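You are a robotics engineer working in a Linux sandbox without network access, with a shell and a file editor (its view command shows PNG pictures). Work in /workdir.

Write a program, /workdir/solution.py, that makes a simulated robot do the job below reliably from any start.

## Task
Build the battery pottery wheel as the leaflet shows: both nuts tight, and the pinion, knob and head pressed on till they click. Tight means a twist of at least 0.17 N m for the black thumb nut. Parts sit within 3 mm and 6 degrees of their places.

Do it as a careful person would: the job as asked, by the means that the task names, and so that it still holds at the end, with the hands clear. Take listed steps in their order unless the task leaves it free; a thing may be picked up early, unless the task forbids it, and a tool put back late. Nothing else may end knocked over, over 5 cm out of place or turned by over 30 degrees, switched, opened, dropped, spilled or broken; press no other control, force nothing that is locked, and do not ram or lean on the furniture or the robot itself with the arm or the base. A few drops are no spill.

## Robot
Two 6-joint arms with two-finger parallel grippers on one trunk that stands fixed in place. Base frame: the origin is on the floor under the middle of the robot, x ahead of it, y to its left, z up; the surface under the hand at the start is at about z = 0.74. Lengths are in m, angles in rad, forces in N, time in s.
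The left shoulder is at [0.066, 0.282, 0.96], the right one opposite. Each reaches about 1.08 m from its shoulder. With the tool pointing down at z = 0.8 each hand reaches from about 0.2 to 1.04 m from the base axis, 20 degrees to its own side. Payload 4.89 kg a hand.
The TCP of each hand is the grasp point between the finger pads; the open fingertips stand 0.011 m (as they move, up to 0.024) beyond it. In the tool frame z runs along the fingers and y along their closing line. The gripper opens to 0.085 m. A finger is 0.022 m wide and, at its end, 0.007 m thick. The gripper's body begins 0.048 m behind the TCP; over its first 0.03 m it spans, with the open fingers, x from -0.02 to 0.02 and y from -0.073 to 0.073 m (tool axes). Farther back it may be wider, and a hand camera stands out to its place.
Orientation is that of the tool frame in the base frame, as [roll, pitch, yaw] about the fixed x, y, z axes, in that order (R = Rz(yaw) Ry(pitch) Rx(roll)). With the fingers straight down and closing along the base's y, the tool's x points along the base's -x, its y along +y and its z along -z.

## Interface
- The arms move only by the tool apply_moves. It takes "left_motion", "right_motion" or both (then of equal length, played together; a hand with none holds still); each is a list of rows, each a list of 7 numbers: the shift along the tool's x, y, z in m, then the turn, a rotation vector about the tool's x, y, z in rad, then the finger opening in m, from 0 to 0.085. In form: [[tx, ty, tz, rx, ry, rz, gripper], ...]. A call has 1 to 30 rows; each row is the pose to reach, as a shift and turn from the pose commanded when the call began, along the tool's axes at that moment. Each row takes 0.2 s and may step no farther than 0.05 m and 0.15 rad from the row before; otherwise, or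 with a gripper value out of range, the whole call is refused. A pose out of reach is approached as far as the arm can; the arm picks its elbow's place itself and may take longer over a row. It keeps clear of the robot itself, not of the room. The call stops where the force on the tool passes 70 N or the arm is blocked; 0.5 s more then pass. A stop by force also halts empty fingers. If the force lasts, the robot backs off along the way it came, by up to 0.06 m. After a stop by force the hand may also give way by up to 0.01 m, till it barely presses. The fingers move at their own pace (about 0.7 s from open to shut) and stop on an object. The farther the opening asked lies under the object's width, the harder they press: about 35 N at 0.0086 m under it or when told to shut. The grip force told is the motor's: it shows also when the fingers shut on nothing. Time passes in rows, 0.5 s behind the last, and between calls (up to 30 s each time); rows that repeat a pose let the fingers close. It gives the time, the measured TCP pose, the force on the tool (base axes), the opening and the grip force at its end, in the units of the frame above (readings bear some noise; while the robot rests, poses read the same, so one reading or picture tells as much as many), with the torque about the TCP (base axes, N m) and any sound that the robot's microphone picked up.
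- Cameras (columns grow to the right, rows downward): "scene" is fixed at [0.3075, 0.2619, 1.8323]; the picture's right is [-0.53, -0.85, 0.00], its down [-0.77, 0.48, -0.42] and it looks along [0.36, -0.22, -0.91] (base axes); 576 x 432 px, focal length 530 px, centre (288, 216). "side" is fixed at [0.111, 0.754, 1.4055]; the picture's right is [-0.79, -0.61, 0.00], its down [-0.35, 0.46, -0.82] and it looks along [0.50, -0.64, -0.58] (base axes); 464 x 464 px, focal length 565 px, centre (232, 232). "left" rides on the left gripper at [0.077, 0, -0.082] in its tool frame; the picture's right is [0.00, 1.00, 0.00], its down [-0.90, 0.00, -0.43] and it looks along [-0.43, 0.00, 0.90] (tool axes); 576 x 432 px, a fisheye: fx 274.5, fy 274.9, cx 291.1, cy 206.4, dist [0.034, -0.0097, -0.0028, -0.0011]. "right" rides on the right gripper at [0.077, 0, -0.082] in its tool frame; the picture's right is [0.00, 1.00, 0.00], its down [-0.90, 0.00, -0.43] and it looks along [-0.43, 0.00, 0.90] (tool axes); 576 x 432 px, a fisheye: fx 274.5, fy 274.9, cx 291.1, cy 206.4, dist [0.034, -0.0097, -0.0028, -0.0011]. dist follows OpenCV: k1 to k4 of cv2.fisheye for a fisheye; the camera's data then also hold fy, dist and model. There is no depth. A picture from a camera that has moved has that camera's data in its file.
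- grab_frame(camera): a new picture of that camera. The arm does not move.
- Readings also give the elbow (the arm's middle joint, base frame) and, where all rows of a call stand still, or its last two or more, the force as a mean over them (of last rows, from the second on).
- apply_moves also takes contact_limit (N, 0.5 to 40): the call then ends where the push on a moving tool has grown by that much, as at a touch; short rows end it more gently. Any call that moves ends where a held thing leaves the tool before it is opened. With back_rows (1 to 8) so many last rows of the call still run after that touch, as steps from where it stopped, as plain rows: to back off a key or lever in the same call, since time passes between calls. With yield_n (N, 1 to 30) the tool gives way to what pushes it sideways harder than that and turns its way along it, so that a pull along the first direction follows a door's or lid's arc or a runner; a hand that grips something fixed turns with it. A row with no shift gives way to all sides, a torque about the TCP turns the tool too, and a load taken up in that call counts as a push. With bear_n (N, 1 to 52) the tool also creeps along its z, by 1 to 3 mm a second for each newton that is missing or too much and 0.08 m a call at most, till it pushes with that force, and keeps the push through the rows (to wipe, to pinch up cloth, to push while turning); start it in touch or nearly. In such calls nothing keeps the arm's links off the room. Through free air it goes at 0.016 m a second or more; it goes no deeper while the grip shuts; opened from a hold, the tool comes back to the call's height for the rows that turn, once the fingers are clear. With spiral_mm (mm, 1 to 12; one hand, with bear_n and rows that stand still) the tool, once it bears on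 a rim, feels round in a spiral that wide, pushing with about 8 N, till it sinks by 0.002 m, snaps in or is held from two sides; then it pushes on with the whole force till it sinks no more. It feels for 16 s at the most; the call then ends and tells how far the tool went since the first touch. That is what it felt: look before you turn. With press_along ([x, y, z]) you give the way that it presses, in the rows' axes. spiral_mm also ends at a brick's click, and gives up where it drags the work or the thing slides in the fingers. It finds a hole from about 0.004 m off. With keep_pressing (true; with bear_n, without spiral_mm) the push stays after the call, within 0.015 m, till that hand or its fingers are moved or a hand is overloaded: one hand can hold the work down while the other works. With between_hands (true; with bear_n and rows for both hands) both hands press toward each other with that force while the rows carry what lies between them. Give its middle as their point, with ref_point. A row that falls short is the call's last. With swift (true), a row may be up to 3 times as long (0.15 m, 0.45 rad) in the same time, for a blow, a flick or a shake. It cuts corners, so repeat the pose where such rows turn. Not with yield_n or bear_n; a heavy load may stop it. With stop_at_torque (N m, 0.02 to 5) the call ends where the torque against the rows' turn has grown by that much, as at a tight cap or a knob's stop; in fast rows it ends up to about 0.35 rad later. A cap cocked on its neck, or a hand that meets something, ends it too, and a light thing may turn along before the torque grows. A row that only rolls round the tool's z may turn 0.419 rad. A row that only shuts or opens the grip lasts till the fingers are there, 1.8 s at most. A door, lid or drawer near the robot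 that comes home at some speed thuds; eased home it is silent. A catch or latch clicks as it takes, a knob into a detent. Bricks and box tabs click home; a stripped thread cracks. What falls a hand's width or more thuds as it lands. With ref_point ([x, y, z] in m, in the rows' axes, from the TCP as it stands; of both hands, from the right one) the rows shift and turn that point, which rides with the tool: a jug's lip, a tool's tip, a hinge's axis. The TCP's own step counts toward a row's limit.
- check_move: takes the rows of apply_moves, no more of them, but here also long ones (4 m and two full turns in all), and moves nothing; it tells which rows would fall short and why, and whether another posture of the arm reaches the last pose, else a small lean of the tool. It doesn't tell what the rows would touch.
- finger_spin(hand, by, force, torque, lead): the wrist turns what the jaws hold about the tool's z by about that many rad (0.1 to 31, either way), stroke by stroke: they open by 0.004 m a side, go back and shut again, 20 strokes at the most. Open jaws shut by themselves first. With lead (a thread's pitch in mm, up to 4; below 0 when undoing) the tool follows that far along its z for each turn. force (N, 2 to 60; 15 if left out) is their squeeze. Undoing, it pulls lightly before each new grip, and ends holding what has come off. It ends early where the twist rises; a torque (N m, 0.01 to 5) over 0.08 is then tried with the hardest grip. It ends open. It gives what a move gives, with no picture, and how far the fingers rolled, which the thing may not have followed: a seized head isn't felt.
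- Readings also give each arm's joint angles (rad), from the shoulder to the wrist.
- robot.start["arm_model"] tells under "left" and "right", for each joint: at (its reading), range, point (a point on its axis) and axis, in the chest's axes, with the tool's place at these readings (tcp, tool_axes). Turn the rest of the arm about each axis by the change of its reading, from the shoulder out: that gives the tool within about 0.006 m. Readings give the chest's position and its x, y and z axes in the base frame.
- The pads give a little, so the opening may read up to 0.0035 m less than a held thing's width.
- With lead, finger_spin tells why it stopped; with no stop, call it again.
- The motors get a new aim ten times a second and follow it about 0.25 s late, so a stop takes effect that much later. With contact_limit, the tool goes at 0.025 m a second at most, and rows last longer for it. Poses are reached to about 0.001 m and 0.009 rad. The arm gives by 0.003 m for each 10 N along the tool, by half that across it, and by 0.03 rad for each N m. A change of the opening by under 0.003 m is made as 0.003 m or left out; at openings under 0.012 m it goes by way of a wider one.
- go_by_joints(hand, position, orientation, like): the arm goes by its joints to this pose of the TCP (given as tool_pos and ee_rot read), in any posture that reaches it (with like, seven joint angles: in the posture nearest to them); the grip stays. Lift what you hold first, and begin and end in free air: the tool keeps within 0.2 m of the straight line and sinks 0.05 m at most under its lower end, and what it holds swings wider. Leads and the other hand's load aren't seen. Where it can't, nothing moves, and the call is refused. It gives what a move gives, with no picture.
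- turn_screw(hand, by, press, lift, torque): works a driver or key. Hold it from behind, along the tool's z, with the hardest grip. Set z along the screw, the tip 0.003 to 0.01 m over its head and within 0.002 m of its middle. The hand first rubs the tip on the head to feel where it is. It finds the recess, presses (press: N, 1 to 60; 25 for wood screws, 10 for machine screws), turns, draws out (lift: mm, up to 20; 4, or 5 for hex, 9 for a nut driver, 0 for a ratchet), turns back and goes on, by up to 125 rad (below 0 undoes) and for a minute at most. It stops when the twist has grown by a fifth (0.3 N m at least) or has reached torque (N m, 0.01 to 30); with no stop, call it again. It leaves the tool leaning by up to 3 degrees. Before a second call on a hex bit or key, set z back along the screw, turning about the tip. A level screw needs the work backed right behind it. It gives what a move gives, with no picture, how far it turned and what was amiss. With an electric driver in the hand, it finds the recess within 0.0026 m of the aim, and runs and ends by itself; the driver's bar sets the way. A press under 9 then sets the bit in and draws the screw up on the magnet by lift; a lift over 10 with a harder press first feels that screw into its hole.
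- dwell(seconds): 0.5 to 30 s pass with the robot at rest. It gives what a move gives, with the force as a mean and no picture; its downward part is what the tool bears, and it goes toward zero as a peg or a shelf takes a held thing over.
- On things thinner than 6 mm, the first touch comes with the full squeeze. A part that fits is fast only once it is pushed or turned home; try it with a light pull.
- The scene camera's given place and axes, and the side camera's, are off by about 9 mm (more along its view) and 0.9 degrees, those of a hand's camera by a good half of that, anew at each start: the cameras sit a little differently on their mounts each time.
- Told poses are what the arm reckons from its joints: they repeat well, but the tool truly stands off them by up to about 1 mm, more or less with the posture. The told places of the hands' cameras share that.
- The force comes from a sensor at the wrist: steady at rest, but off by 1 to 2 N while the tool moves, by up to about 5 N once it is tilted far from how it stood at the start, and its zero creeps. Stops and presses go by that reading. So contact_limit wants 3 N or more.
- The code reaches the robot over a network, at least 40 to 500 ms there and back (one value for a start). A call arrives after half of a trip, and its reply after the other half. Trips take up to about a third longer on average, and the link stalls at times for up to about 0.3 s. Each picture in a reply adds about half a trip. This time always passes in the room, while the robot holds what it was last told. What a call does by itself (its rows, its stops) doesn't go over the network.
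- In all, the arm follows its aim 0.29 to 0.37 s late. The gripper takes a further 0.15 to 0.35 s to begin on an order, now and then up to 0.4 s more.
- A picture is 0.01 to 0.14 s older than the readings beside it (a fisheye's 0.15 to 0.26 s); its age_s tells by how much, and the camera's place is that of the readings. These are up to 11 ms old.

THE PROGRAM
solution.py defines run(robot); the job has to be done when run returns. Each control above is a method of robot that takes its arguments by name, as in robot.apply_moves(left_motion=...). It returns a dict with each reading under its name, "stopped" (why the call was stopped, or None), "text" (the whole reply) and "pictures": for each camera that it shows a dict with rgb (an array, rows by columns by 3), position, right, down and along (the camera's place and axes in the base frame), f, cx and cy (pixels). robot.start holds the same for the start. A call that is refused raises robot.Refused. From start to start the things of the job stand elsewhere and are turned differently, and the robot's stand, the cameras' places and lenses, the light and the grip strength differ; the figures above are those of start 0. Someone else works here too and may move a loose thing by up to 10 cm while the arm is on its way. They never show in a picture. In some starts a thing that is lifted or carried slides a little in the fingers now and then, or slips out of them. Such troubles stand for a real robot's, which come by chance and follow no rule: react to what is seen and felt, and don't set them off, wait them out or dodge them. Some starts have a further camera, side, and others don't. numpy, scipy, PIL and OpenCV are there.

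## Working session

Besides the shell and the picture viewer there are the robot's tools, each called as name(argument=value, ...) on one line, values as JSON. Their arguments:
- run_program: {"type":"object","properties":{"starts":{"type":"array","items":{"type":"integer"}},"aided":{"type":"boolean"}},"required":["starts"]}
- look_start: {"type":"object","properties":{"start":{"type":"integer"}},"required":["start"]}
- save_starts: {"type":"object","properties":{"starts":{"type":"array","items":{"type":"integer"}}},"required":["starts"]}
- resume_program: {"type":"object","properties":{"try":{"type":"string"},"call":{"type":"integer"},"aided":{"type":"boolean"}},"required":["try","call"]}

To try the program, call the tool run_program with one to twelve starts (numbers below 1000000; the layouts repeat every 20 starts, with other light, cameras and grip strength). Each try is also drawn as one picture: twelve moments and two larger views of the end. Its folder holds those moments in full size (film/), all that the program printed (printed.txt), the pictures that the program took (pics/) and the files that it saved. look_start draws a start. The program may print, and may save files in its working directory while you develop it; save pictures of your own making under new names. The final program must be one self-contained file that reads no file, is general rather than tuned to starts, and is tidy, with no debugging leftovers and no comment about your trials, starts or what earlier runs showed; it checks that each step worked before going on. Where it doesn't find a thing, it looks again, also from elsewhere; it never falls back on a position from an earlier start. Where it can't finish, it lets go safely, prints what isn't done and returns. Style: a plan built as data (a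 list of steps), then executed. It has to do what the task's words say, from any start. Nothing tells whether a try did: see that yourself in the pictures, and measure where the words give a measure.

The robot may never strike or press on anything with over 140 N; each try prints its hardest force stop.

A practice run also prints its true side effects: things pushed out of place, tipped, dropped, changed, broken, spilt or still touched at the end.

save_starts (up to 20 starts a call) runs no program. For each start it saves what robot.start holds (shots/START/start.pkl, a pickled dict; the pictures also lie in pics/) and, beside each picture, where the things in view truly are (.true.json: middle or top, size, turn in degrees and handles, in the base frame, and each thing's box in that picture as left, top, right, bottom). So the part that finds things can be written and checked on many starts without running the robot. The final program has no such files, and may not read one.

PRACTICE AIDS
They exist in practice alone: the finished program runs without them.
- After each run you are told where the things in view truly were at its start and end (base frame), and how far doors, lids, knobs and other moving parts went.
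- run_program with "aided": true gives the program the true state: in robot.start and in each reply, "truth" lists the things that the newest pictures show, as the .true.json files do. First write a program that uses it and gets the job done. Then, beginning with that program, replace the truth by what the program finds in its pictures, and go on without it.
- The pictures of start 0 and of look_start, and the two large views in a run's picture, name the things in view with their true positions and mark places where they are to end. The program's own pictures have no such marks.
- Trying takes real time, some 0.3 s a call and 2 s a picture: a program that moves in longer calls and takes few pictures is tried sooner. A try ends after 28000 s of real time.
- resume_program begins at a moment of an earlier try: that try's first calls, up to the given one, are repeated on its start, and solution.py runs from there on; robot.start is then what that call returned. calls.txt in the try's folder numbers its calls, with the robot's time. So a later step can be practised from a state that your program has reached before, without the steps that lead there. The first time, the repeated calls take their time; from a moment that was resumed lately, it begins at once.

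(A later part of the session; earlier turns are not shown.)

run_program(starts=[92,93,94,95,96,97,98,99,100,101,102,103])

```text
start 92: the program ran to its end; ended at 878 s after 307 calls; force stops 0; side effects: none; picture: runs/037_start92/film.png
truly, at the start (base frame, m): wheel chassis middle [0.747, 0.117, 0.776], turned -92.0 degrees; battery pack middle [0.723, 0.31, 0.749], turned 173.0 degrees; blue speed control middle [0.664, 0.369, 0.77], turned -95.0 degrees; motor middle [0.57, 0.043, 0.758], turned 62.0 degrees; black spacer sleeve middle [0.874, 0.053, 0.754], turned 141.0 degrees; brass thrust bearing middle [0.634, 0.208, 0.744], turned 1.0 degrees; yellow idler gear middle [0.576, 0.11, 0.748], turned -11.0 degrees; spindle gear middle [0.701, -0.066, 0.763], turned 35.0 degrees; green wheel cover middle [0.841, 0.469, 0.775], turned -137.0 degrees; purple slip pan middle [0.851, -0.22, 0.753], turned 127.0 degrees; teal guide post middle [0.61, -0.321, 0.771], turned 9.0 degrees; teal guide arm middle [0.685, -0.181, 0.747], turned -104.0 degrees; red pinion middle [0.593, 0.278, 0.748], turned 107.0 degrees; black thumb nut middle [0.572, 0.217, 0.746], turned 161.0 degrees; black thumb nut middle [0.664, -0.276, 0.746], turned -63.0 degrees; white speed knob middle [0.852, 0.128, 0.748], turned -30.0 degrees
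truly, at the end (base frame, m): wheel chassis middle [0.746, 0.118, 0.776], turned -92.0 degrees; battery pack middle [0.71, 0.109, 0.765], turned -92.0 degrees; blue speed control middle [0.714, 0.056, 0.786], turned 88.0 degrees; motor middle [0.77, 0.089, 0.774], turned -15.0 degrees; black spacer sleeve middle [0.763, 0.115, 0.77], turned 80.0 degrees; brass thrust bearing middle [0.748, 0.153, 0.779], turned -79.0 degrees; yellow idler gear middle [0.763, 0.115, 0.792], turned -72.0 degrees; spindle gear middle [0.748, 0.152, 0.807], turned 18.0 degrees; green wheel cover middle [0.747, 0.117, 0.786], turned -92.0 degrees; purple slip pan middle [0.748, 0.152, 0.818], turned 154.0 degrees; teal guide post middle [0.779, 0.08, 0.836], turned 111.0 degrees; teal guide arm middle [0.77, 0.101, 0.857], turned 113.0 degrees; red pinion middle [0.77, 0.089, 0.792], turned 49.0 degrees; black thumb nut middle [0.705, 0.199, 0.811], turned 157.0 degrees; black thumb nut middle [0.788, 0.036, 0.811], turned -59.0 degrees; white speed knob middle [0.714, 0.056, 0.816], turned -63.0 degrees
The pottery wheel is built.

start 93: the program ran to its end; ended at 896 s after 306 calls; force stops 0; side effects: none; picture: runs/037_start93/film.png
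truly, at the start (base frame, m): wheel chassis middle [0.743, 0.019, 0.776], turned -90.0 degrees; battery pack middle [0.869, 0.102, 0.749], turned -57.0 degrees; blue speed control middle [0.621, 0.32, 0.77], turned -32.0 degrees; motor middle [0.55, 0.19, 0.758], turned 124.0 degrees; black spacer sleeve middle [0.823, -0.118, 0.754], turned -5.0 degrees; brass thrust bearing middle [0.586, -0.095, 0.744], turned -18.0 degrees; yellow idler gear middle [0.893, -0.073, 0.748], turned 172.0 degrees; spindle gear middle [0.602, -0.295, 0.763], turned 22.0 degrees; green wheel cover middle [0.766, 0.422, 0.775], turned 84.0 degrees; purple slip pan middle [0.871, -0.236, 0.753], turned 116.0 degrees; teal guide post middle [0.604, 0.038, 0.771], turned 18.0 degrees; teal guide arm middle [0.75, -0.289, 0.747], turned 158.0 degrees; red pinion middle [0.761, 0.178, 0.748], turned -40.0 degrees; black thumb nut middle [0.669, 0.164, 0.746], turned 82.0 degrees; black thumb nut middle [0.606, -0.208, 0.746], turned 22.0 degrees; white speed knob middle [0.606, 0.248, 0.748], turned -124.0 degrees
truly, at the end (base frame, m): wheel chassis middle [0.743, 0.019, 0.776], turned -91.0 degrees; battery pack middle [0.707, 0.009, 0.765], turned -91.0 degrees; blue speed control middle [0.712, -0.043, 0.786], turned -91.0 degrees; motor middle [0.767, -0.009, 0.774], turned 48.0 degrees; black spacer sleeve middle [0.76, 0.017, 0.77], turned 129.0 degrees; brass thrust bearing middle [0.743, 0.054, 0.779], turned 57.0 degrees; yellow idler gear middle [0.76, 0.017, 0.792], turned -83.0 degrees; spindle gear middle [0.743, 0.054, 0.807], turned 60.0 degrees; green wheel cover middle [0.743, 0.018, 0.786], turned -91.0 degrees; purple slip pan middle [0.743, 0.053, 0.818],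 turned 145.0 degrees; teal guide post middle [0.777, -0.018, 0.836], turned -13.0 degrees; teal guide arm middle [0.767, 0.002, 0.857], turned 115.0 degrees; red pinion middle [0.767, -0.009, 0.792], turned -82.0 degrees; black thumb nut middle [0.699, 0.099, 0.811], turned 83.0 degrees; black thumb nut middle [0.787, -0.062, 0.811], turned 6.0 degrees; white speed knob middle [0.712, -0.043, 0.816], turned -155.0 degrees
The pottery wheel is built.

start 94: the program ran to its end; ended at 1375 s after 467 calls; force stops 0; side effects: none; picture: runs/037_start94/film.png
truly, at the start (base frame, m): wheel chassis middle [0.579, 0.042, 0.776], turned -83.0 degrees; battery pack middle [0.521, 0.365, 0.749], turned -31.0 degrees; blue speed control middle [0.482, 0.219, 0.77], turned -101.0 degrees; motor middle [0.54, 0.429, 0.758], turned 164.0 degrees; black spacer sleeve middle [0.679, -0.178, 0.754], turned 67.0 degrees; brass thrust bearing middle [0.686, 0.198, 0.744], turned 174.0 degrees; yellow idler gear middle [0.721, 0.048, 0.748], turned -41.0 degrees; spindle gear middle [0.486, -0.294, 0.763], turned 147.0 degrees; green wheel cover middle [0.785, 0.428, 0.775], turned -102.0 degrees; purple slip pan middle [0.715, -0.27, 0.753], turned -116.0 degrees; teal guide post middle [0.442, -0.061, 0.771], turned 5.0 degrees; teal guide arm middle [0.58, -0.298, 0.747], turned -150.0 degrees; red pinion middle [0.663, 0.299, 0.748], turned -21.0 degrees; black thumb nut middle [0.536, -0.163, 0.746], turned 37.0 degrees; black thumb nut middle [0.622, -0.116, 0.746], turned -111.0 degrees; white speed knob middle [0.768, 0.17, 0.748], turned -178.0 degrees
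truly, at the end (base frame, m): wheel chassis middle [0.579, 0.042, 0.776], turned -82.0 degrees; battery pack middle [0.544, 0.027, 0.765], turned -82.0 degrees; blue speed control middle [0.558, -0.023, 0.786], turned 97.0 degrees; motor middle [0.607, 0.018, 0.774], turned -135.0 degrees; black spacer sleeve middle [0.596, 0.042, 0.77], turned 31.0 degrees; brass thrust bearing middle [0.575, 0.077, 0.779], turned 108.0 degrees; yellow idler gear middle [0.596, 0.042, 0.792], turned -92.0 degrees; spindle gear middle [0.575, 0.077, 0.807], turned -178.0 degrees; green wheel cover middle [0.58, 0.042, 0.786], turned -83.0 degrees; purple slip pan middle [0.576, 0.077, 0.818], turned -78.0 degrees; teal guide post middle [0.618, 0.011, 0.836], turned 0.0 degrees; teal guide arm middle [0.606, 0.03, 0.857], turned 122.0 degrees; red pinion middle [0.607, 0.018, 0.792], turned -82.0 degrees; black thumb nut middle [0.634, -0.031, 0.811], turned 32.0 degrees; black thumb nut middle [0.524, 0.116, 0.811], turned -178.0 degrees; white speed knob middle [0.558, -0.023, 0.816], turned 159.0 degrees
The pottery wheel is built.

start 95: the program ran to its end; ended at 1040 s after 375 calls; force stops 0; side effects: none; picture: runs/037_start95/film.png
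truly, at the start (base frame, m): wheel chassis middle [0.796, 0.046, 0.776], turned -86.0 degrees; battery pack middle [0.647, -0.124, 0.749], turned 160.0 degrees; blue speed control middle [0.812, 0.202, 0.77], turned -139.0 degrees; motor middle [0.636, 0.143, 0.758], turned -128.0 degrees; black spacer sleeve middle [0.65, -0.236, 0.754], turned -139.0 degrees; brass thrust bearing middle [0.856, -0.117, 0.744], turned 135.0 degrees; yellow idler gear middle [0.607, 0.047, 0.748], turned 19.0 degrees; spindle gear middle [0.746, -0.379, 0.763], turned -28.0 degrees; green wheel cover middle [0.891, 0.415, 0.775], turned -75.0 degrees; purple slip pan middle [0.947, -0.28, 0.753], turned -84.0 degrees; teal guide post middle [0.824, -0.391, 0.771], turned -48.0 degrees; teal guide arm middle [0.81, -0.262, 0.747], turned 132.0 degrees; red pinion middle [0.7, 0.021, 0.748], turned -69.0 degrees; black thumb nut middle [0.671, -0.061, 0.746], turned 69.0 degrees; black thumb nut middle [0.853, -0.191, 0.746], turned 153.0 degrees; white speed knob middle [0.627, 0.27, 0.748], turned -140.0 degrees
truly, at the end (base frame, m): wheel chassis middle [0.796, 0.047, 0.776], turned -87.0 degrees; battery pack middle [0.761, 0.035, 0.765], turned -87.0 degrees; blue speed control middle [0.769, -0.017, 0.786], turned 93.0 degrees; motor middle [0.822, 0.02, 0.774], turned 159.0 degrees; black spacer sleeve middle [0.813, 0.046, 0.77], turned -30.0 degrees; brass thrust bearing middle [0.794, 0.082, 0.779], turned 171.0 degrees; yellow idler gear middle [0.814, 0.046, 0.792], turned -48.0 degrees; spindle gear middle [0.794, 0.082, 0.807], turned 13.0 degrees; green wheel cover middle [0.796, 0.047, 0.786], turned -87.0 degrees; purple slip pan middle [0.794, 0.082,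 0.818], turned -50.0 degrees; teal guide post middle [0.831, 0.013, 0.836], turned -89.0 degrees; teal guide arm middle [0.821, 0.034, 0.857], turned 118.0 degrees; red pinion middle [0.822, 0.02, 0.792], turned -129.0 degrees; black thumb nut middle [0.845, -0.031, 0.811], turned 59.0 degrees; black thumb nut middle [0.747, 0.125, 0.811], turned 172.0 degrees; white speed knob middle [0.769, -0.017, 0.816], turned -165.0 degrees
The pottery wheel is built.

start 96: the program ran to its end; ended at 938 s after 300 calls; force stops 0; side effects: none; picture: runs/037_start96/film.png
truly, at the start (base frame, m): wheel chassis middle [0.772, 0.139, 0.776], turned 81.0 degrees; battery pack middle [0.579, 0.359, 0.749], turned -40.0 degrees; blue speed control middle [0.626, 0.231, 0.77], turned -158.0 degrees; motor middle [0.521, 0.441, 0.758], turned 119.0 degrees; black spacer sleeve middle [0.7, 0.01, 0.754], turned -9.0 degrees; brass thrust bearing middle [0.513, -0.031, 0.744], turned 145.0 degrees; yellow idler gear middle [0.517, 0.055, 0.748], turned 127.0 degrees; spindle gear middle [0.609, -0.073, 0.763], turned -114.0 degrees; green wheel cover middle [0.878, 0.41, 0.775], turned -67.0 degrees; purple slip pan middle [0.763, -0.215, 0.753], turned -91.0 degrees; teal guide post middle [0.603, 0.149, 0.771], turned 90.0 degrees; teal guide arm middle [0.682, -0.188, 0.747], turned -98.0 degrees; red pinion middle [0.678, 0.281, 0.748], turned 114.0 degrees; black thumb nut middle [0.526, -0.233, 0.746], turned -94.0 degrees; black thumb nut middle [0.584, -0.15, 0.746], turned 157.0 degrees; white speed knob middle [0.638, 0.363, 0.748], turned -111.0 degrees
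truly, at the end (base frame, m): wheel chassis middle [0.771, 0.139, 0.776], turned 81.0 degrees; battery pack middle [0.809, 0.143, 0.765], turned 81.0 degrees; blue speed control middle [0.811, 0.195, 0.786], turned -100.0 degrees; motor middle [0.752, 0.17, 0.774], turned 171.0 degrees; black spacer sleeve middle [0.755, 0.143, 0.77], turned -78.0 degrees; brass thrust bearing middle [0.766, 0.104, 0.779], turned -161.0 degrees; yellow idler gear middle [0.754, 0.144, 0.792], turned 84.0 degrees; spindle gear middle [0.766, 0.104, 0.807], turned -108.0 degrees; green wheel cover middle [0.771, 0.139, 0.786], turned 81.0 degrees; purple slip pan middle [0.766, 0.104, 0.818], turned -70.0 degrees; teal guide post middle [0.743, 0.18, 0.836], turned 36.0 degrees; teal guide arm middle [0.749, 0.158, 0.857], turned -74.0 degrees; red pinion middle [0.752, 0.17, 0.792], turned 54.0 degrees; black thumb nut middle [0.803, 0.053, 0.811], turned -86.0 degrees; black thumb nut middle [0.739, 0.225, 0.811], turned 178.0 degrees; white speed knob middle [0.811, 0.195, 0.816], turned -136.0 degrees
The pottery wheel is built.

start 97: the program ran to its end; ended at 946 s after 325 calls; force stops 0; side effects: none; picture: runs/037_start97/film.png
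truly, at the start (base frame, m): wheel chassis middle [0.781, 0.067, 0.776], turned -162.0 degrees; battery pack middle [0.584, 0.395, 0.749], turned -41.0 degrees; blue speed control middle [0.616, 0.335, 0.77], turned -40.0 degrees; motor middle [0.613, 0.185, 0.758], turned -25.0 degrees; black spacer sleeve middle [0.685, 0.192, 0.754], turned 106.0 degrees; brass thrust bearing middle [0.547, -0.055, 0.744], turned 75.0 degrees; yellow idler gear middle [0.63, 0.059, 0.748], turned -101.0 degrees; spindle gear middle [0.621, -0.029, 0.763], turned 10.0 degrees; green wheel cover middle [0.902, 0.382, 0.775], turned 15.0 degrees; purple slip pan middle [0.781, -0.278, 0.753], turned 85.0 degrees; teal guide post middle [0.875, -0.1, 0.771], turned -118.0 degrees; teal guide arm middle [0.688, -0.162, 0.747], turned 96.0 degrees; red pinion middle [0.785, 0.244, 0.748], turned -144.0 degrees; black thumb nut middle [0.567, -0.146, 0.746], turned 10.0 degrees; black thumb nut middle [0.79, -0.16, 0.746], turned -27.0 degrees; white speed knob middle [0.569, 0.099, 0.748], turned 130.0 degrees
truly, at the end (base frame, m): wheel chassis middle [0.78, 0.066, 0.776], turned -162.0 degrees; battery pack middle [0.76, 0.098, 0.765], turned -162.0 degrees; blue speed control middle [0.712, 0.075, 0.786], turned 18.0 degrees; motor middle [0.762, 0.035, 0.774], turned -8.0 degrees; black spacer sleeve middle [0.784, 0.05, 0.77], turned 155.0 degrees; brass thrust bearing middle [0.813, 0.077, 0.779], turned 109.0 degrees; yellow idler gear middle [0.784, 0.049, 0.792], turned -80.0 degrees; spindle gear middle [0.814, 0.077, 0.807], turned 60.0 degrees; green wheel cover middle [0.781, 0.066, 0.786], turned -162.0 degrees; purple slip pan middle [0.814, 0.076, 0.818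], turned 103.0 degrees; teal guide post middle [0.757, 0.022, 0.836], turned -99.0 degrees; teal guide arm middle [0.773, 0.039, 0.857], turned 45.0 degrees; red pinion middle [0.762, 0.035, 0.792], turned -128.0 degrees; black thumb nut middle [0.718, -0.002, 0.811], turned 0.0 degrees; black thumb nut middle [0.842, 0.134, 0.811], turned -51.0 degrees; white speed knob middle [0.712, 0.075, 0.816], turned 131.0 degrees
The pottery wheel is built.

start 98: the program ran to its end; ended at 1528 s after 484 calls; force stops 0; side effects: none; picture: runs/037_start98/film.png
truly, at the start (base frame, m): wheel chassis middle [0.74, 0.05, 0.776], turned -90.0 degrees; battery pack middle [0.586, 0.336, 0.749], turned -99.0 degrees; blue speed control middle [0.746, 0.272, 0.77], turned -166.0 degrees; motor middle [0.84, 0.095, 0.758], turned -3.0 degrees; black spacer sleeve middle [0.59, -0.017, 0.754], turned -6.0 degrees; brass thrust bearing middle [0.897, 0.065, 0.744], turned -5.0 degrees; yellow idler gear middle [0.862, -0.068, 0.748], turned 105.0 degrees; spindle gear middle [0.617, 0.137, 0.763], turned 37.0 degrees; green wheel cover middle [0.92, 0.367, 0.775], turned 155.0 degrees; purple slip pan middle [0.798, -0.267, 0.753], turned -93.0 degrees; teal guide post middle [0.811, -0.39, 0.771], turned -141.0 degrees; teal guide arm middle [0.633, -0.22, 0.747], turned -72.0 degrees; red pinion middle [0.885, -0.015, 0.748], turned -114.0 degrees; black thumb nut middle [0.577, -0.234, 0.746], turned -62.0 degrees; black thumb nut middle [0.887, -0.384, 0.746], turned 146.0 degrees; white speed knob middle [0.825, 0.194, 0.748], turned -54.0 degrees
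truly, at the end (base frame, m): wheel chassis middle [0.737, 0.049, 0.776], turned -88.0 degrees; battery pack middle [0.701, 0.038, 0.765], turned -89.0 degrees; blue speed control middle [0.709, -0.014, 0.786], turned 92.0 degrees; motor middle [0.762, 0.022, 0.774], turned 64.0 degrees; black spacer sleeve middle [0.754, 0.048, 0.77], turned -47.0 degrees; brass thrust bearing middle [0.736, 0.084, 0.779], turned -82.0 degrees; yellow idler gear middle [0.754, 0.047, 0.792], turned -163.0 degrees; spindle gear middle [0.736, 0.084, 0.807], turned 8.0 degrees; green wheel cover middle [0.737, 0.049, 0.786], turned -88.0 degrees; purple slip pan middle [0.736, 0.084, 0.818], turned -62.0 degrees; teal guide post middle [0.773, 0.014, 0.836], turned 176.0 degrees; teal guide arm middle [0.762, 0.034, 0.857], turned 117.0 degrees; red pinion middle [0.762, 0.022, 0.792], turned -46.0 degrees; black thumb nut middle [0.785, -0.03, 0.811], turned -56.0 degrees; black thumb nut middle [0.689, 0.127, 0.811], turned 169.0 degrees; white speed knob middle [0.709, -0.014, 0.816], turned -128.0 degrees
The pottery wheel is built.

start 99: the program ran to its end; ended at 1001 s after 330 calls; force stops 0; side effects: none; picture: runs/037_start99/film.png
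truly, at the start (base frame, m): wheel chassis middle [0.746, 0.124, 0.776], turned -91.0 degrees; battery pack middle [0.635, 0.116, 0.749], turned 154.0 degrees; blue speed control middle [0.625, 0.198, 0.77], turned -91.0 degrees; motor middle [0.58, 0.025, 0.758], turned -62.0 degrees; black spacer sleeve middle [0.588, 0.301, 0.754], turned 132.0 degrees; brass thrust bearing middle [0.718, -0.361, 0.744], turned -44.0 degrees; yellow idler gear middle [0.691, 0.26, 0.748], turned -173.0 degrees; spindle gear middle [0.691, -0.1, 0.763], turned 40.0 degrees; green wheel cover middle [0.852, 0.408, 0.775], turned 17.0 degrees; purple slip pan middle [0.854, -0.241, 0.753], turned -171.0 degrees; teal guide post middle [0.773, -0.041, 0.771], turned 126.0 degrees; teal guide arm middle [0.748, -0.186, 0.747], turned -78.0 degrees; red pinion middle [0.895, 0.142, 0.748], turned -82.0 degrees; black thumb nut middle [0.645, -0.224, 0.746], turned -141.0 degrees; black thumb nut middle [0.668, -0.02, 0.746], turned 96.0 degrees; white speed knob middle [0.588, 0.432, 0.748], turned 61.0 degrees
truly, at the end (base frame, m): wheel chassis middle [0.745, 0.124, 0.776], turned -91.0 degrees; battery pack middle [0.709, 0.115, 0.765], turned -91.0 degrees; blue speed control middle [0.715, 0.062, 0.786], turned -91.0 degrees; motor middle [0.769, 0.096, 0.774], turned -16.0 degrees; black spacer sleeve middle [0.763, 0.122, 0.77], turned 56.0 degrees; brass thrust bearing middle [0.746, 0.159, 0.779], turned 44.0 degrees; yellow idler gear middle [0.763, 0.122, 0.792], turned -165.0 degrees; spindle gear middle [0.746, 0.159, 0.807], turned 53.0 degrees; green wheel cover middle [0.746, 0.124, 0.786], turned -91.0 degrees; purple slip pan middle [0.747, 0.159, 0.818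], turned -141.0 degrees; teal guide post middle [0.779, 0.088, 0.836], turned 126.0 degrees; teal guide arm middle [0.771, 0.109, 0.857], turned 112.0 degrees; red pinion middle [0.769, 0.096, 0.792], turned -130.0 degrees; black thumb nut middle [0.702, 0.205, 0.811], turned -110.0 degrees; black thumb nut middle [0.789, 0.043, 0.811], turned 37.0 degrees; white speed knob middle [0.715, 0.062, 0.816], turned 29.0 degrees
The pottery wheel is built.

start 100: the program ran to its end; ended at 963 s after 328 calls; force stops 0; side effects: none; picture: runs/037_start100/film.png
truly, at the start (base frame, m): wheel chassis middle [0.569, 0.11, 0.776], turned 97.0 degrees; battery pack middle [0.738, 0.106, 0.749], turned 12.0 degrees; blue speed control middle [0.623, 0.287, 0.77], turned -102.0 degrees; motor middle [0.7, 0.2, 0.758], turned -8.0 degrees; black spacer sleeve middle [0.476, 0.27, 0.754], turned -172.0 degrees; brass thrust bearing middle [0.606, -0.035, 0.744], turned -60.0 degrees; yellow idler gear middle [0.532, -0.098, 0.748], turned -154.0 degrees; spindle gear middle [0.624, -0.174, 0.763], turned 170.0 degrees; green wheel cover middle [0.7, 0.445, 0.775], turned -10.0 degrees; purple slip pan middle [0.786, -0.339, 0.753], turned 98.0 degrees; teal guide post middle [0.704, 0.044, 0.771], turned -4.0 degrees; teal guide arm middle [0.542, -0.349, 0.747], turned 35.0 degrees; red pinion middle [0.648, -0.088, 0.748], turned -59.0 degrees; black thumb nut middle [0.456, -0.251, 0.746], turned 171.0 degrees; black thumb nut middle [0.582, -0.251, 0.746], turned -81.0 degrees; white speed knob middle [0.556, 0.301, 0.748], turned 132.0 degrees
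truly, at the end (base frame, m): wheel chassis middle [0.569, 0.11, 0.776], turned 97.0 degrees; battery pack middle [0.604, 0.125, 0.765], turned 97.0 degrees; blue speed control middle [0.592, 0.175, 0.786], turned 97.0 degrees; motor middle [0.542, 0.134, 0.774], turned -76.0 degrees; black spacer sleeve middle [0.552, 0.11, 0.77], turned 104.0 degrees; brass thrust bearing middle [0.573, 0.075, 0.779], turned -68.0 degrees; yellow idler gear middle [0.552, 0.11, 0.792], turned 176.0 degrees; spindle gear middle [0.574, 0.075, 0.807], turned -162.0 degrees; green wheel cover middle [0.57, 0.11, 0.786], turned 97.0 degrees; purple slip pan middle [0.574, 0.075, 0.818], turned 135.0 degrees; teal guide post middle [0.531, 0.142, 0.836], turned -42.0 degrees; teal guide arm middle [0.544, 0.123, 0.857], turned -57.0 degrees; red pinion middle [0.542, 0.134, 0.792], turned -77.0 degrees; black thumb nut middle [0.624, 0.036, 0.811], turned 178.0 degrees; black thumb nut middle [0.515, 0.184, 0.811], turned -56.0 degrees; white speed knob middle [0.592, 0.175, 0.816], turned 123.0 degrees
The pottery wheel is built.

start 101: the program ran to its end; ended at 437 s after 158 calls; force stops 0; side effects: pw battery on the floor; picture: runs/037_start101/film.png
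truly, at the start (base frame, m): wheel chassis middle [0.74, 0.15, 0.776], turned -90.0 degrees; battery pack middle [0.614, 0.419, 0.749], turned -106.0 degrees; blue speed control middle [0.763, 0.336, 0.77], turned 162.0 degrees; motor middle [0.678, 0.345, 0.758], turned -60.0 degrees; black spacer sleeve middle [0.674, 0.007, 0.754], turned -136.0 degrees; brass thrust bearing middle [0.612, 0.161, 0.744], turned -2.0 degrees; yellow idler gear middle [0.655, -0.076, 0.748], turned -29.0 degrees; spindle gear middle [0.78, -0.313, 0.763], turned 21.0 degrees; green wheel cover middle [0.967, 0.499, 0.775], turned -176.0 degrees; purple slip pan middle [0.947, -0.186, 0.753], turned -9.0 degrees; teal guide post middle [0.572, 0.3, 0.771], turned 89.0 degrees; teal guide arm middle [0.852, -0.091, 0.747], turned -112.0 degrees; red pinion middle [0.899, 0.129, 0.748], turned 91.0 degrees; black thumb nut middle [0.728, -0.063, 0.746], turned -162.0 degrees; black thumb nut middle [0.627, 0.04, 0.746], turned -53.0 degrees; white speed knob middle [0.748, 0.282, 0.748], turned -84.0 degrees
truly, at the end (base frame, m): wheel chassis middle [0.74, 0.15, 0.776], turned -90.0 degrees; battery pack middle [-0.109, 0.319, 0.013], turned 136.0 degrees; blue speed control middle [0.71, 0.087, 0.786], turned 90.0 degrees; motor middle [0.678, 0.345, 0.758], turned -60.0 degrees; black spacer sleeve middle [0.674, 0.007, 0.754], turned -136.0 degrees; brass thrust bearing middle [0.612, 0.161, 0.744], turned -2.0 degrees; yellow idler gear middle [0.655, -0.076, 0.748], turned -29.0 degrees; spindle gear middle [0.78, -0.313, 0.763], turned 21.0 degrees; green wheel cover middle [0.967, 0.499, 0.775], turned -176.0 degrees; purple slip pan middle [0.947, -0.186, 0.753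], turned -9.0 degrees; teal guide post middle [0.572, 0.3, 0.771], turned 89.0 degrees; teal guide arm middle [0.852, -0.091, 0.747], turned -112.0 degrees; red pinion middle [0.899, 0.129, 0.748], turned 91.0 degrees; black thumb nut middle [0.728, -0.063, 0.746], turned -162.0 degrees; black thumb nut middle [0.627, 0.04, 0.746], turned -53.0 degrees; white speed knob middle [0.748, 0.282, 0.748], turned -84.0 degrees
Stopped: the battery pack was not found. Not put in: battery pack, motor, pinion, thrust bearing, spacer sleeve, idler gear, spindle gear, cover, speed knob, thumb nut, thumb nut, slip pan, wheel head, guide post, guide arm.

start 102: the program ran to its end; ended at 930 s after 320 calls; force stops 0; side effects: none; picture: runs/037_start102/film.png
truly, at the start (base frame, m): wheel chassis middle [0.69, -0.05, 0.776], turned -90.0 degrees; battery pack middle [0.57, 0.302, 0.749], turned -169.0 degrees; blue speed control middle [0.524, 0.215, 0.77], turned -146.0 degrees; motor middle [0.813, 0.027, 0.758], turned -63.0 degrees; black spacer sleeve middle [0.752, -0.181, 0.754], turned 29.0 degrees; brass thrust bearing middle [0.553, -0.396, 0.744], turned -86.0 degrees; yellow idler gear middle [0.536, -0.135, 0.748], turned 121.0 degrees; spindle gear middle [0.828, -0.134, 0.763], turned -50.0 degrees; green wheel cover middle [0.759, 0.195, 0.775], turned -97.0 degrees; purple slip pan middle [0.884, -0.392, 0.753], turned 90.0 degrees; teal guide post middle [0.816, -0.196, 0.771], turned 94.0 degrees; teal guide arm middle [0.738, -0.371, 0.747], turned -107.0 degrees; red pinion middle [0.597, 0.17, 0.748], turned -107.0 degrees; black thumb nut middle [0.785, -0.267, 0.746], turned 83.0 degrees; black thumb nut middle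 [0.588, -0.35, 0.746], turned 79.0 degrees; white speed knob middle [0.725, 0.379, 0.748], turned -42.0 degrees
truly, at the end (base frame, m): wheel chassis middle [0.69, -0.05, 0.776], turned -90.0 degrees; battery pack middle [0.654, -0.06, 0.765], turned -90.0 degrees; blue speed control middle [0.66, -0.112, 0.786], turned 90.0 degrees; motor middle [0.714, -0.077, 0.774], turned -48.0 degrees; black spacer sleeve middle [0.707, -0.052, 0.77], turned 180.0 degrees; brass thrust bearing middle [0.69, -0.016, 0.779], turned -12.0 degrees; yellow idler gear middle [0.707, -0.052, 0.792], turned 33.0 degrees; spindle gear middle [0.69, -0.015, 0.807], turned -60.0 degrees; green wheel cover middle [0.69, -0.051, 0.786], turned -90.0 degrees; purple slip pan middle [0.69, -0.016, 0.818], turned 105.0 degrees; teal guide post middle [0.724, -0.086, 0.836], turned 33.0 degrees; teal guide arm middle [0.715, -0.066, 0.857], turned 115.0 degrees; red pinion middle [0.714, -0.077, 0.792], turned -154.0 degrees; black thumb nut middle [0.644, 0.029, 0.811], turned 67.0 degrees; black thumb nut middle [0.735, -0.13, 0.811], turned 82.0 degrees; white speed knob middle [0.66, -0.112, 0.816], turned -87.0 degrees
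The pottery wheel is built.

start 103: the program ran to its end; ended at 880 s after 317 calls; force stops 0; side effects: none; picture: runs/037_start103/film.png
truly, at the start (base frame, m): wheel chassis middle [0.725, 0.042, 0.776], turned -93.0 degrees; battery pack middle [0.678, 0.383, 0.749], turned -9.0 degrees; blue speed control middle [0.608, 0.236, 0.77], turned 95.0 degrees; motor middle [0.763, 0.197, 0.758], turned 106.0 degrees; black spacer sleeve middle [0.655, 0.193, 0.754], turned -89.0 degrees; brass thrust bearing middle [0.874, 0.099, 0.744], turned 80.0 degrees; yellow idler gear middle [0.535, -0.045, 0.748], turned 92.0 degrees; spindle gear middle [0.688, -0.255, 0.763], turned -123.0 degrees; green wheel cover middle [0.855, 0.409, 0.775], turned 43.0 degrees; purple slip pan middle [0.802, -0.271, 0.753], turned 86.0 degrees; teal guide post middle [0.562, -0.346, 0.771], turned 97.0 degrees; teal guide arm middle [0.56, -0.131, 0.747], turned -8.0 degrees; red pinion middle [0.552, 0.311, 0.748], turned -135.0 degrees; black thumb nut middle [0.623, -0.246, 0.746], turned -5.0 degrees; black thumb nut middle [0.618, -0.071, 0.746], turned 149.0 degrees; white speed knob middle [0.522, 0.072, 0.748], turned 152.0 degrees
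truly, at the end (base frame, m): wheel chassis middle [0.725, 0.041, 0.776], turned -93.0 degrees; battery pack middle [0.689, 0.033, 0.765], turned -93.0 degrees; blue speed control middle [0.692, -0.02, 0.786], turned 87.0 degrees; motor middle [0.747, 0.012, 0.774], turned 14.0 degrees; black spacer sleeve middle [0.742, 0.038, 0.77], turned -135.0 degrees; brass thrust bearing middle [0.726, 0.076, 0.779], turned 12.0 degrees; yellow idler gear middle [0.742, 0.038, 0.792], turned 31.0 degrees; spindle gear middle [0.726, 0.076, 0.807], turned -93.0 degrees; green wheel cover middle [0.725, 0.04, 0.786], turned -93.0 degrees; purple slip pan middle [0.727, 0.075, 0.818], turned 113.0 degrees; teal guide post middle [0.757, 0.003, 0.836], turned -160.0 degrees; teal guide arm middle [0.748, 0.024, 0.857], turned 114.0 degrees; red pinion middle [0.747, 0.012, 0.792], turned 157.0 degrees; black thumb nut middle [0.683, 0.123, 0.811], turned 5.0 degrees; black thumb nut middle [0.766, -0.041, 0.811], turned 136.0 degrees; white speed knob middle [0.692, -0.02, 0.816], turned 164.0 degrees
The pottery wheel is built.
```

```bash
cd /workdir; ls runs/037_start101; cat runs/037_start101/printed.txt | tail -30; cmp solution.py tmp/solution_037.py && echo same; wc solution.py
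```

```text
calls.txt
film
film.png
pics
printed.txt
solution.py
Stopped: the battery pack was not found. Not put in: battery pack, motor, pinion, thrust bearing, spacer sleeve, idler gear, spindle gear, cover, speed knob, thumb nut, thumb nut, slip pan, wheel head, guide post, guide arm.
same
 1960 12512 99942 solution.py
```

View /workdir/runs/037_start101/film.png

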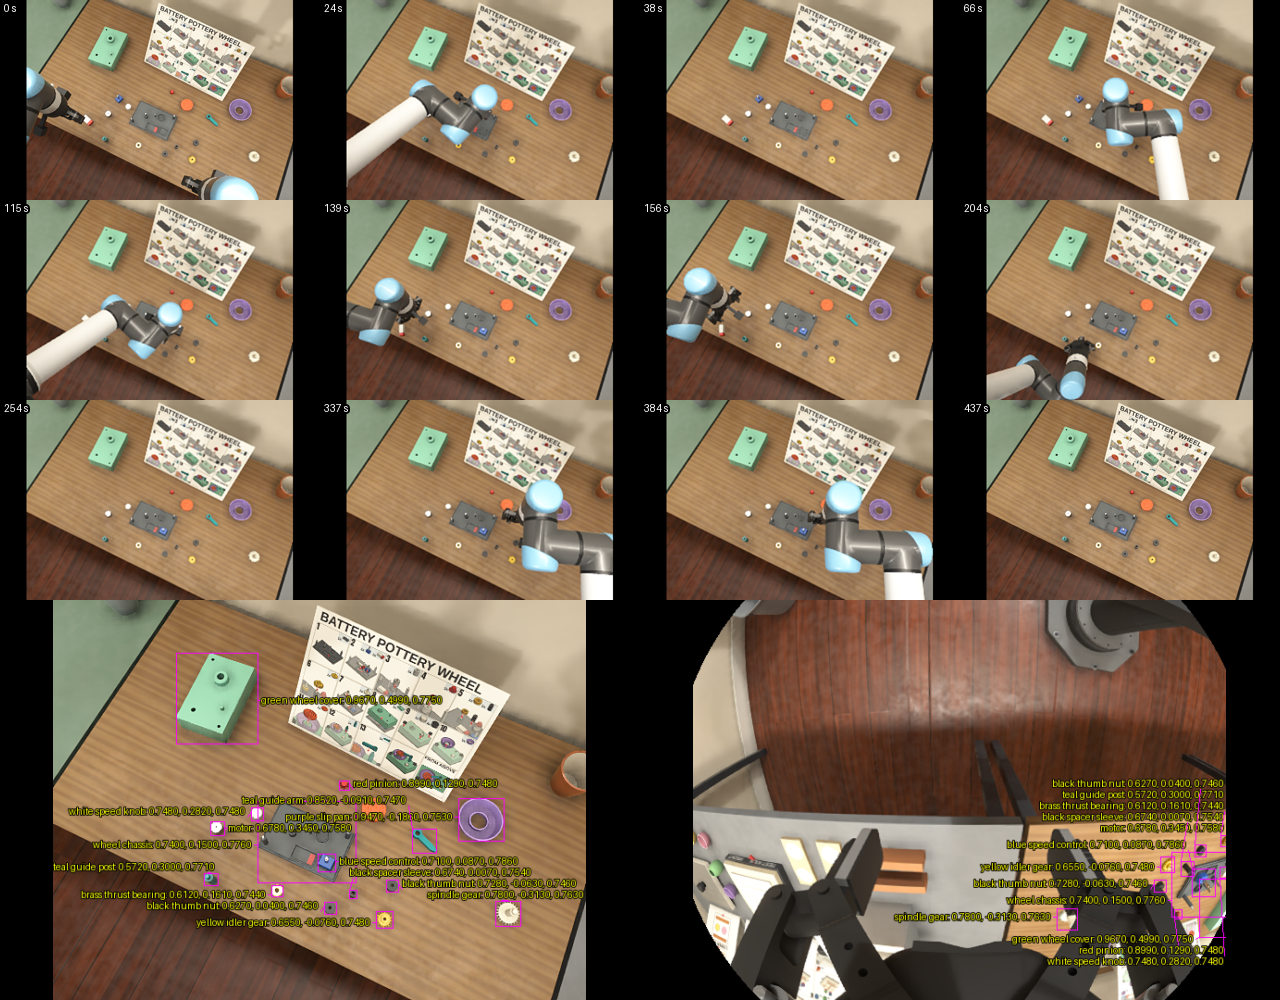

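```bash
cd /workdir; cat tmp/cl.py; cat tmp/m3.py; python tmp/cl.py 037_start101:40:90 | cut -c1-220; ls runs/037_start101/pics | head -80 | tr '\n' ' '
```

```text
import glob,sys
for a in sys.argv[1:]:
    run,lo,hi=a.split(':'); lo,hi=int(lo),int(hi)
    L=[l.split() for l in open(f'runs/{run}/calls.txt')]
    fs=sorted(glob.glob(f'runs/{run}/pics/*.png'),key=lambda f:int(f.split('/')[-1].split('_')[0]))
    fs=[f.split('/')[-1][:-4] for f in fs if not f.split('/')[-1].startswith('000')]
    k=0;t0=0;out=[];cur=0
    for l in L:
        n,t,name=int(l[0]),float(l[1]),l[3]
        tag=''
        if name=='grab_frame': tag=fs[k];k+=1;cur=int(tag.split('_')[0])
        if lo<=cur<hi: out.append(f"{n}:{'['+tag+']' if tag else name[:5]}({t-t0:.1f})")
        t0=t
    print(run,' '.join(out))
import glob,json,cv2,sys,numpy as np
sys.path.insert(0,'dev'); from mont import montage
run,lo,hi=sys.argv[1],int(sys.argv[2]),int(sys.argv[3])
size=int(sys.argv[4]) if len(sys.argv)>4 else 140
cols=1280//size
fs=sorted(glob.glob(f'runs/{run}/pics/*.png'),key=lambda f:int(f.split('/')[-1].split('_')[0]))
fs=[f for f in fs if ('left' in f or 'right' in f) and lo<=int(f.split('/')[-1].split('_')[0])<=hi]
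ims=[cv2.resize(cv2.imread(f)[40:400,110:470,::-1],(size,size),interpolation=cv2.INTER_AREA) for f in fs]
lab=[f.split('/')[-1][:-4][:5] for f in fs]
print(len(fs))
montage(ims,cols,'tmp/a.png',lab)
037_start101 33:[042_left](0.1) 34:apply(3.9) 35:apply(1.4) 36:[046_left](0.1) 37:apply(4.6) 38:[049_left](0.1) 39:apply(2.5) 40:[051_left](0.1) 41:apply(1.6) 42:apply(2.1) 43:apply(1.4) 44:apply(1.2) 45:apply(1.0) 46:[0
000_left.json 000_left.png 000_right.json 000_right.png 000_scene.json 000_scene.png 000_side.json 000_side.png 004_left.json 004_left.png 006_left.json 006_left.png 008_left.json 008_left.png 011_left.json 011_left.png 014_left.json 014_left.png 016_left.json 016_left.png 019_left.json 019_left.png 023_right.json 023_right.png 025_right.json 025_right.png 028_right.json 028_right.png 030_right.json 030_right.png 033_right.json 033_right.png 035_right.json 035_right.png 038_right.json 038_right.png 042_left.json 042_left.png 046_left.json 046_left.png 049_left.json 049_left.png 051_left.json 051_left.png 058_left.json 058_left.png 062_left.json 062_left.png 065_left.json 065_left.png 074_left.json 074_left.png 076_left.json 076_left.png 079_left.json 079_left.png 083_left.json 083_left.png 085_left.json 085_left.png 087_left.json 087_left.png 090_left.json 090_left.png 093_left.json 093_left.png 103_left.json 103_left.png 105_left.json 105_left.png 107_left.json 107_left.png 110_left.json 110_left.png 112_left.json 112_left.png 114_left.json 114_left.png 116_left.json 116_left.png 
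```

```bash
cd /workdir; sed -n 40,90p runs/037_start101/calls.txt | cut -c1-260
```

```text
40 118.2 s grab_frame
41 119.8 s apply_moves
42 121.9 s apply_moves
43 123.3 s apply_moves
44 124.5 s apply_moves
45 125.5 s apply_moves
46 125.6 s grab_frame
47 131.2 s apply_moves
48 132.4 s apply_moves
49 132.4 s grab_frame
50 134.7 s apply_moves
51 136.3 s apply_moves
52 136.4 s grab_frame
53 138.7 s apply_moves
54 140.1 s apply_moves
55 141.3 s apply_moves
56 142.3 s apply_moves
57 147.5 s apply_moves
58 148.8 s apply_moves
59 148.9 s grab_frame
60 152.4 s apply_moves
61 152.5 s grab_frame
62 156.0 s apply_moves
63 156.1 s grab_frame
64 171.6 s apply_moves
65 172.8 s apply_moves
66 172.9 s grab_frame
67 176.3 s apply_moves
68 176.5 s grab_frame
69 179.9 s apply_moves
70 180.0 s grab_frame
71 189.4 s apply_moves
72 189.5 s grab_frame
73 192.8 s apply_moves
74 194.2 s apply_moves
75 194.3 s grab_frame
76 199.3 s apply_moves
77 203.7 s apply_moves
78 205.1 s apply_moves
79 206.3 s apply_moves
80 207.3 s apply_moves
81 212.6 s apply_moves
82 214.6 s apply_moves
83 214.7 s grab_frame
84 218.2 s apply_moves
85 218.2 s grab_frame
86 221.7 s apply_moves
87 221.8 s grab_frame
88 240.6 s apply_moves
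89 240.7 s grab_frame
90 243.0 s apply_moves
```

```bash
cd /workdir; python tmp/m3.py 037_start101 58 116 256; python tmp/cl.py 037_start101:58:130
```

```text
18
037_start101 46:[058_left](0.1) 47:apply(5.6) 48:apply(1.2) 49:[062_left](0.0) 50:apply(2.3) 51:apply(1.6) 52:[065_left](0.1) 53:apply(2.3) 54:apply(1.4) 55:apply(1.2) 56:apply(1.0) 57:apply(5.2) 58:apply(1.3) 59:[074_left](0.1) 60:apply(3.5) 61:[076_left](0.1) 62:apply(3.5) 63:[079_left](0.1) 64:apply(15.5) 65:apply(1.2) 66:[083_left](0.1) 67:apply(3.4) 68:[085_left](0.2) 69:apply(3.4) 70:[087_left](0.1) 71:apply(9.4) 72:[090_left](0.1) 73:apply(3.3) 74:apply(1.4) 75:[093_left](0.1) 76:apply(5.0) 77:apply(4.4) 78:apply(1.4) 79:apply(1.2) 80:apply(1.0) 81:apply(5.3) 82:apply(2.0) 83:[103_left](0.1) 84:apply(3.5) 85:[105_left](0.0) 86:apply(3.5) 87:[107_left](0.1) 88:apply(18.8) 89:[110_left](0.1) 90:apply(2.3) 91:[112_left](0.1) 92:apply(2.6) 93:[114_left](0.1) 94:apply(2.2) 95:[116_left](0.2) 96:apply(3.4) 97:apply(2.4) 98:[120_right](0.1) 99:apply(2.3) 100:[122_right](0.1) 101:apply(2.4) 102:[124_right](0.1) 103:apply(2.3) 104:[126_right](0.1) 105:apply(24.0) 106:apply(4.2)
```

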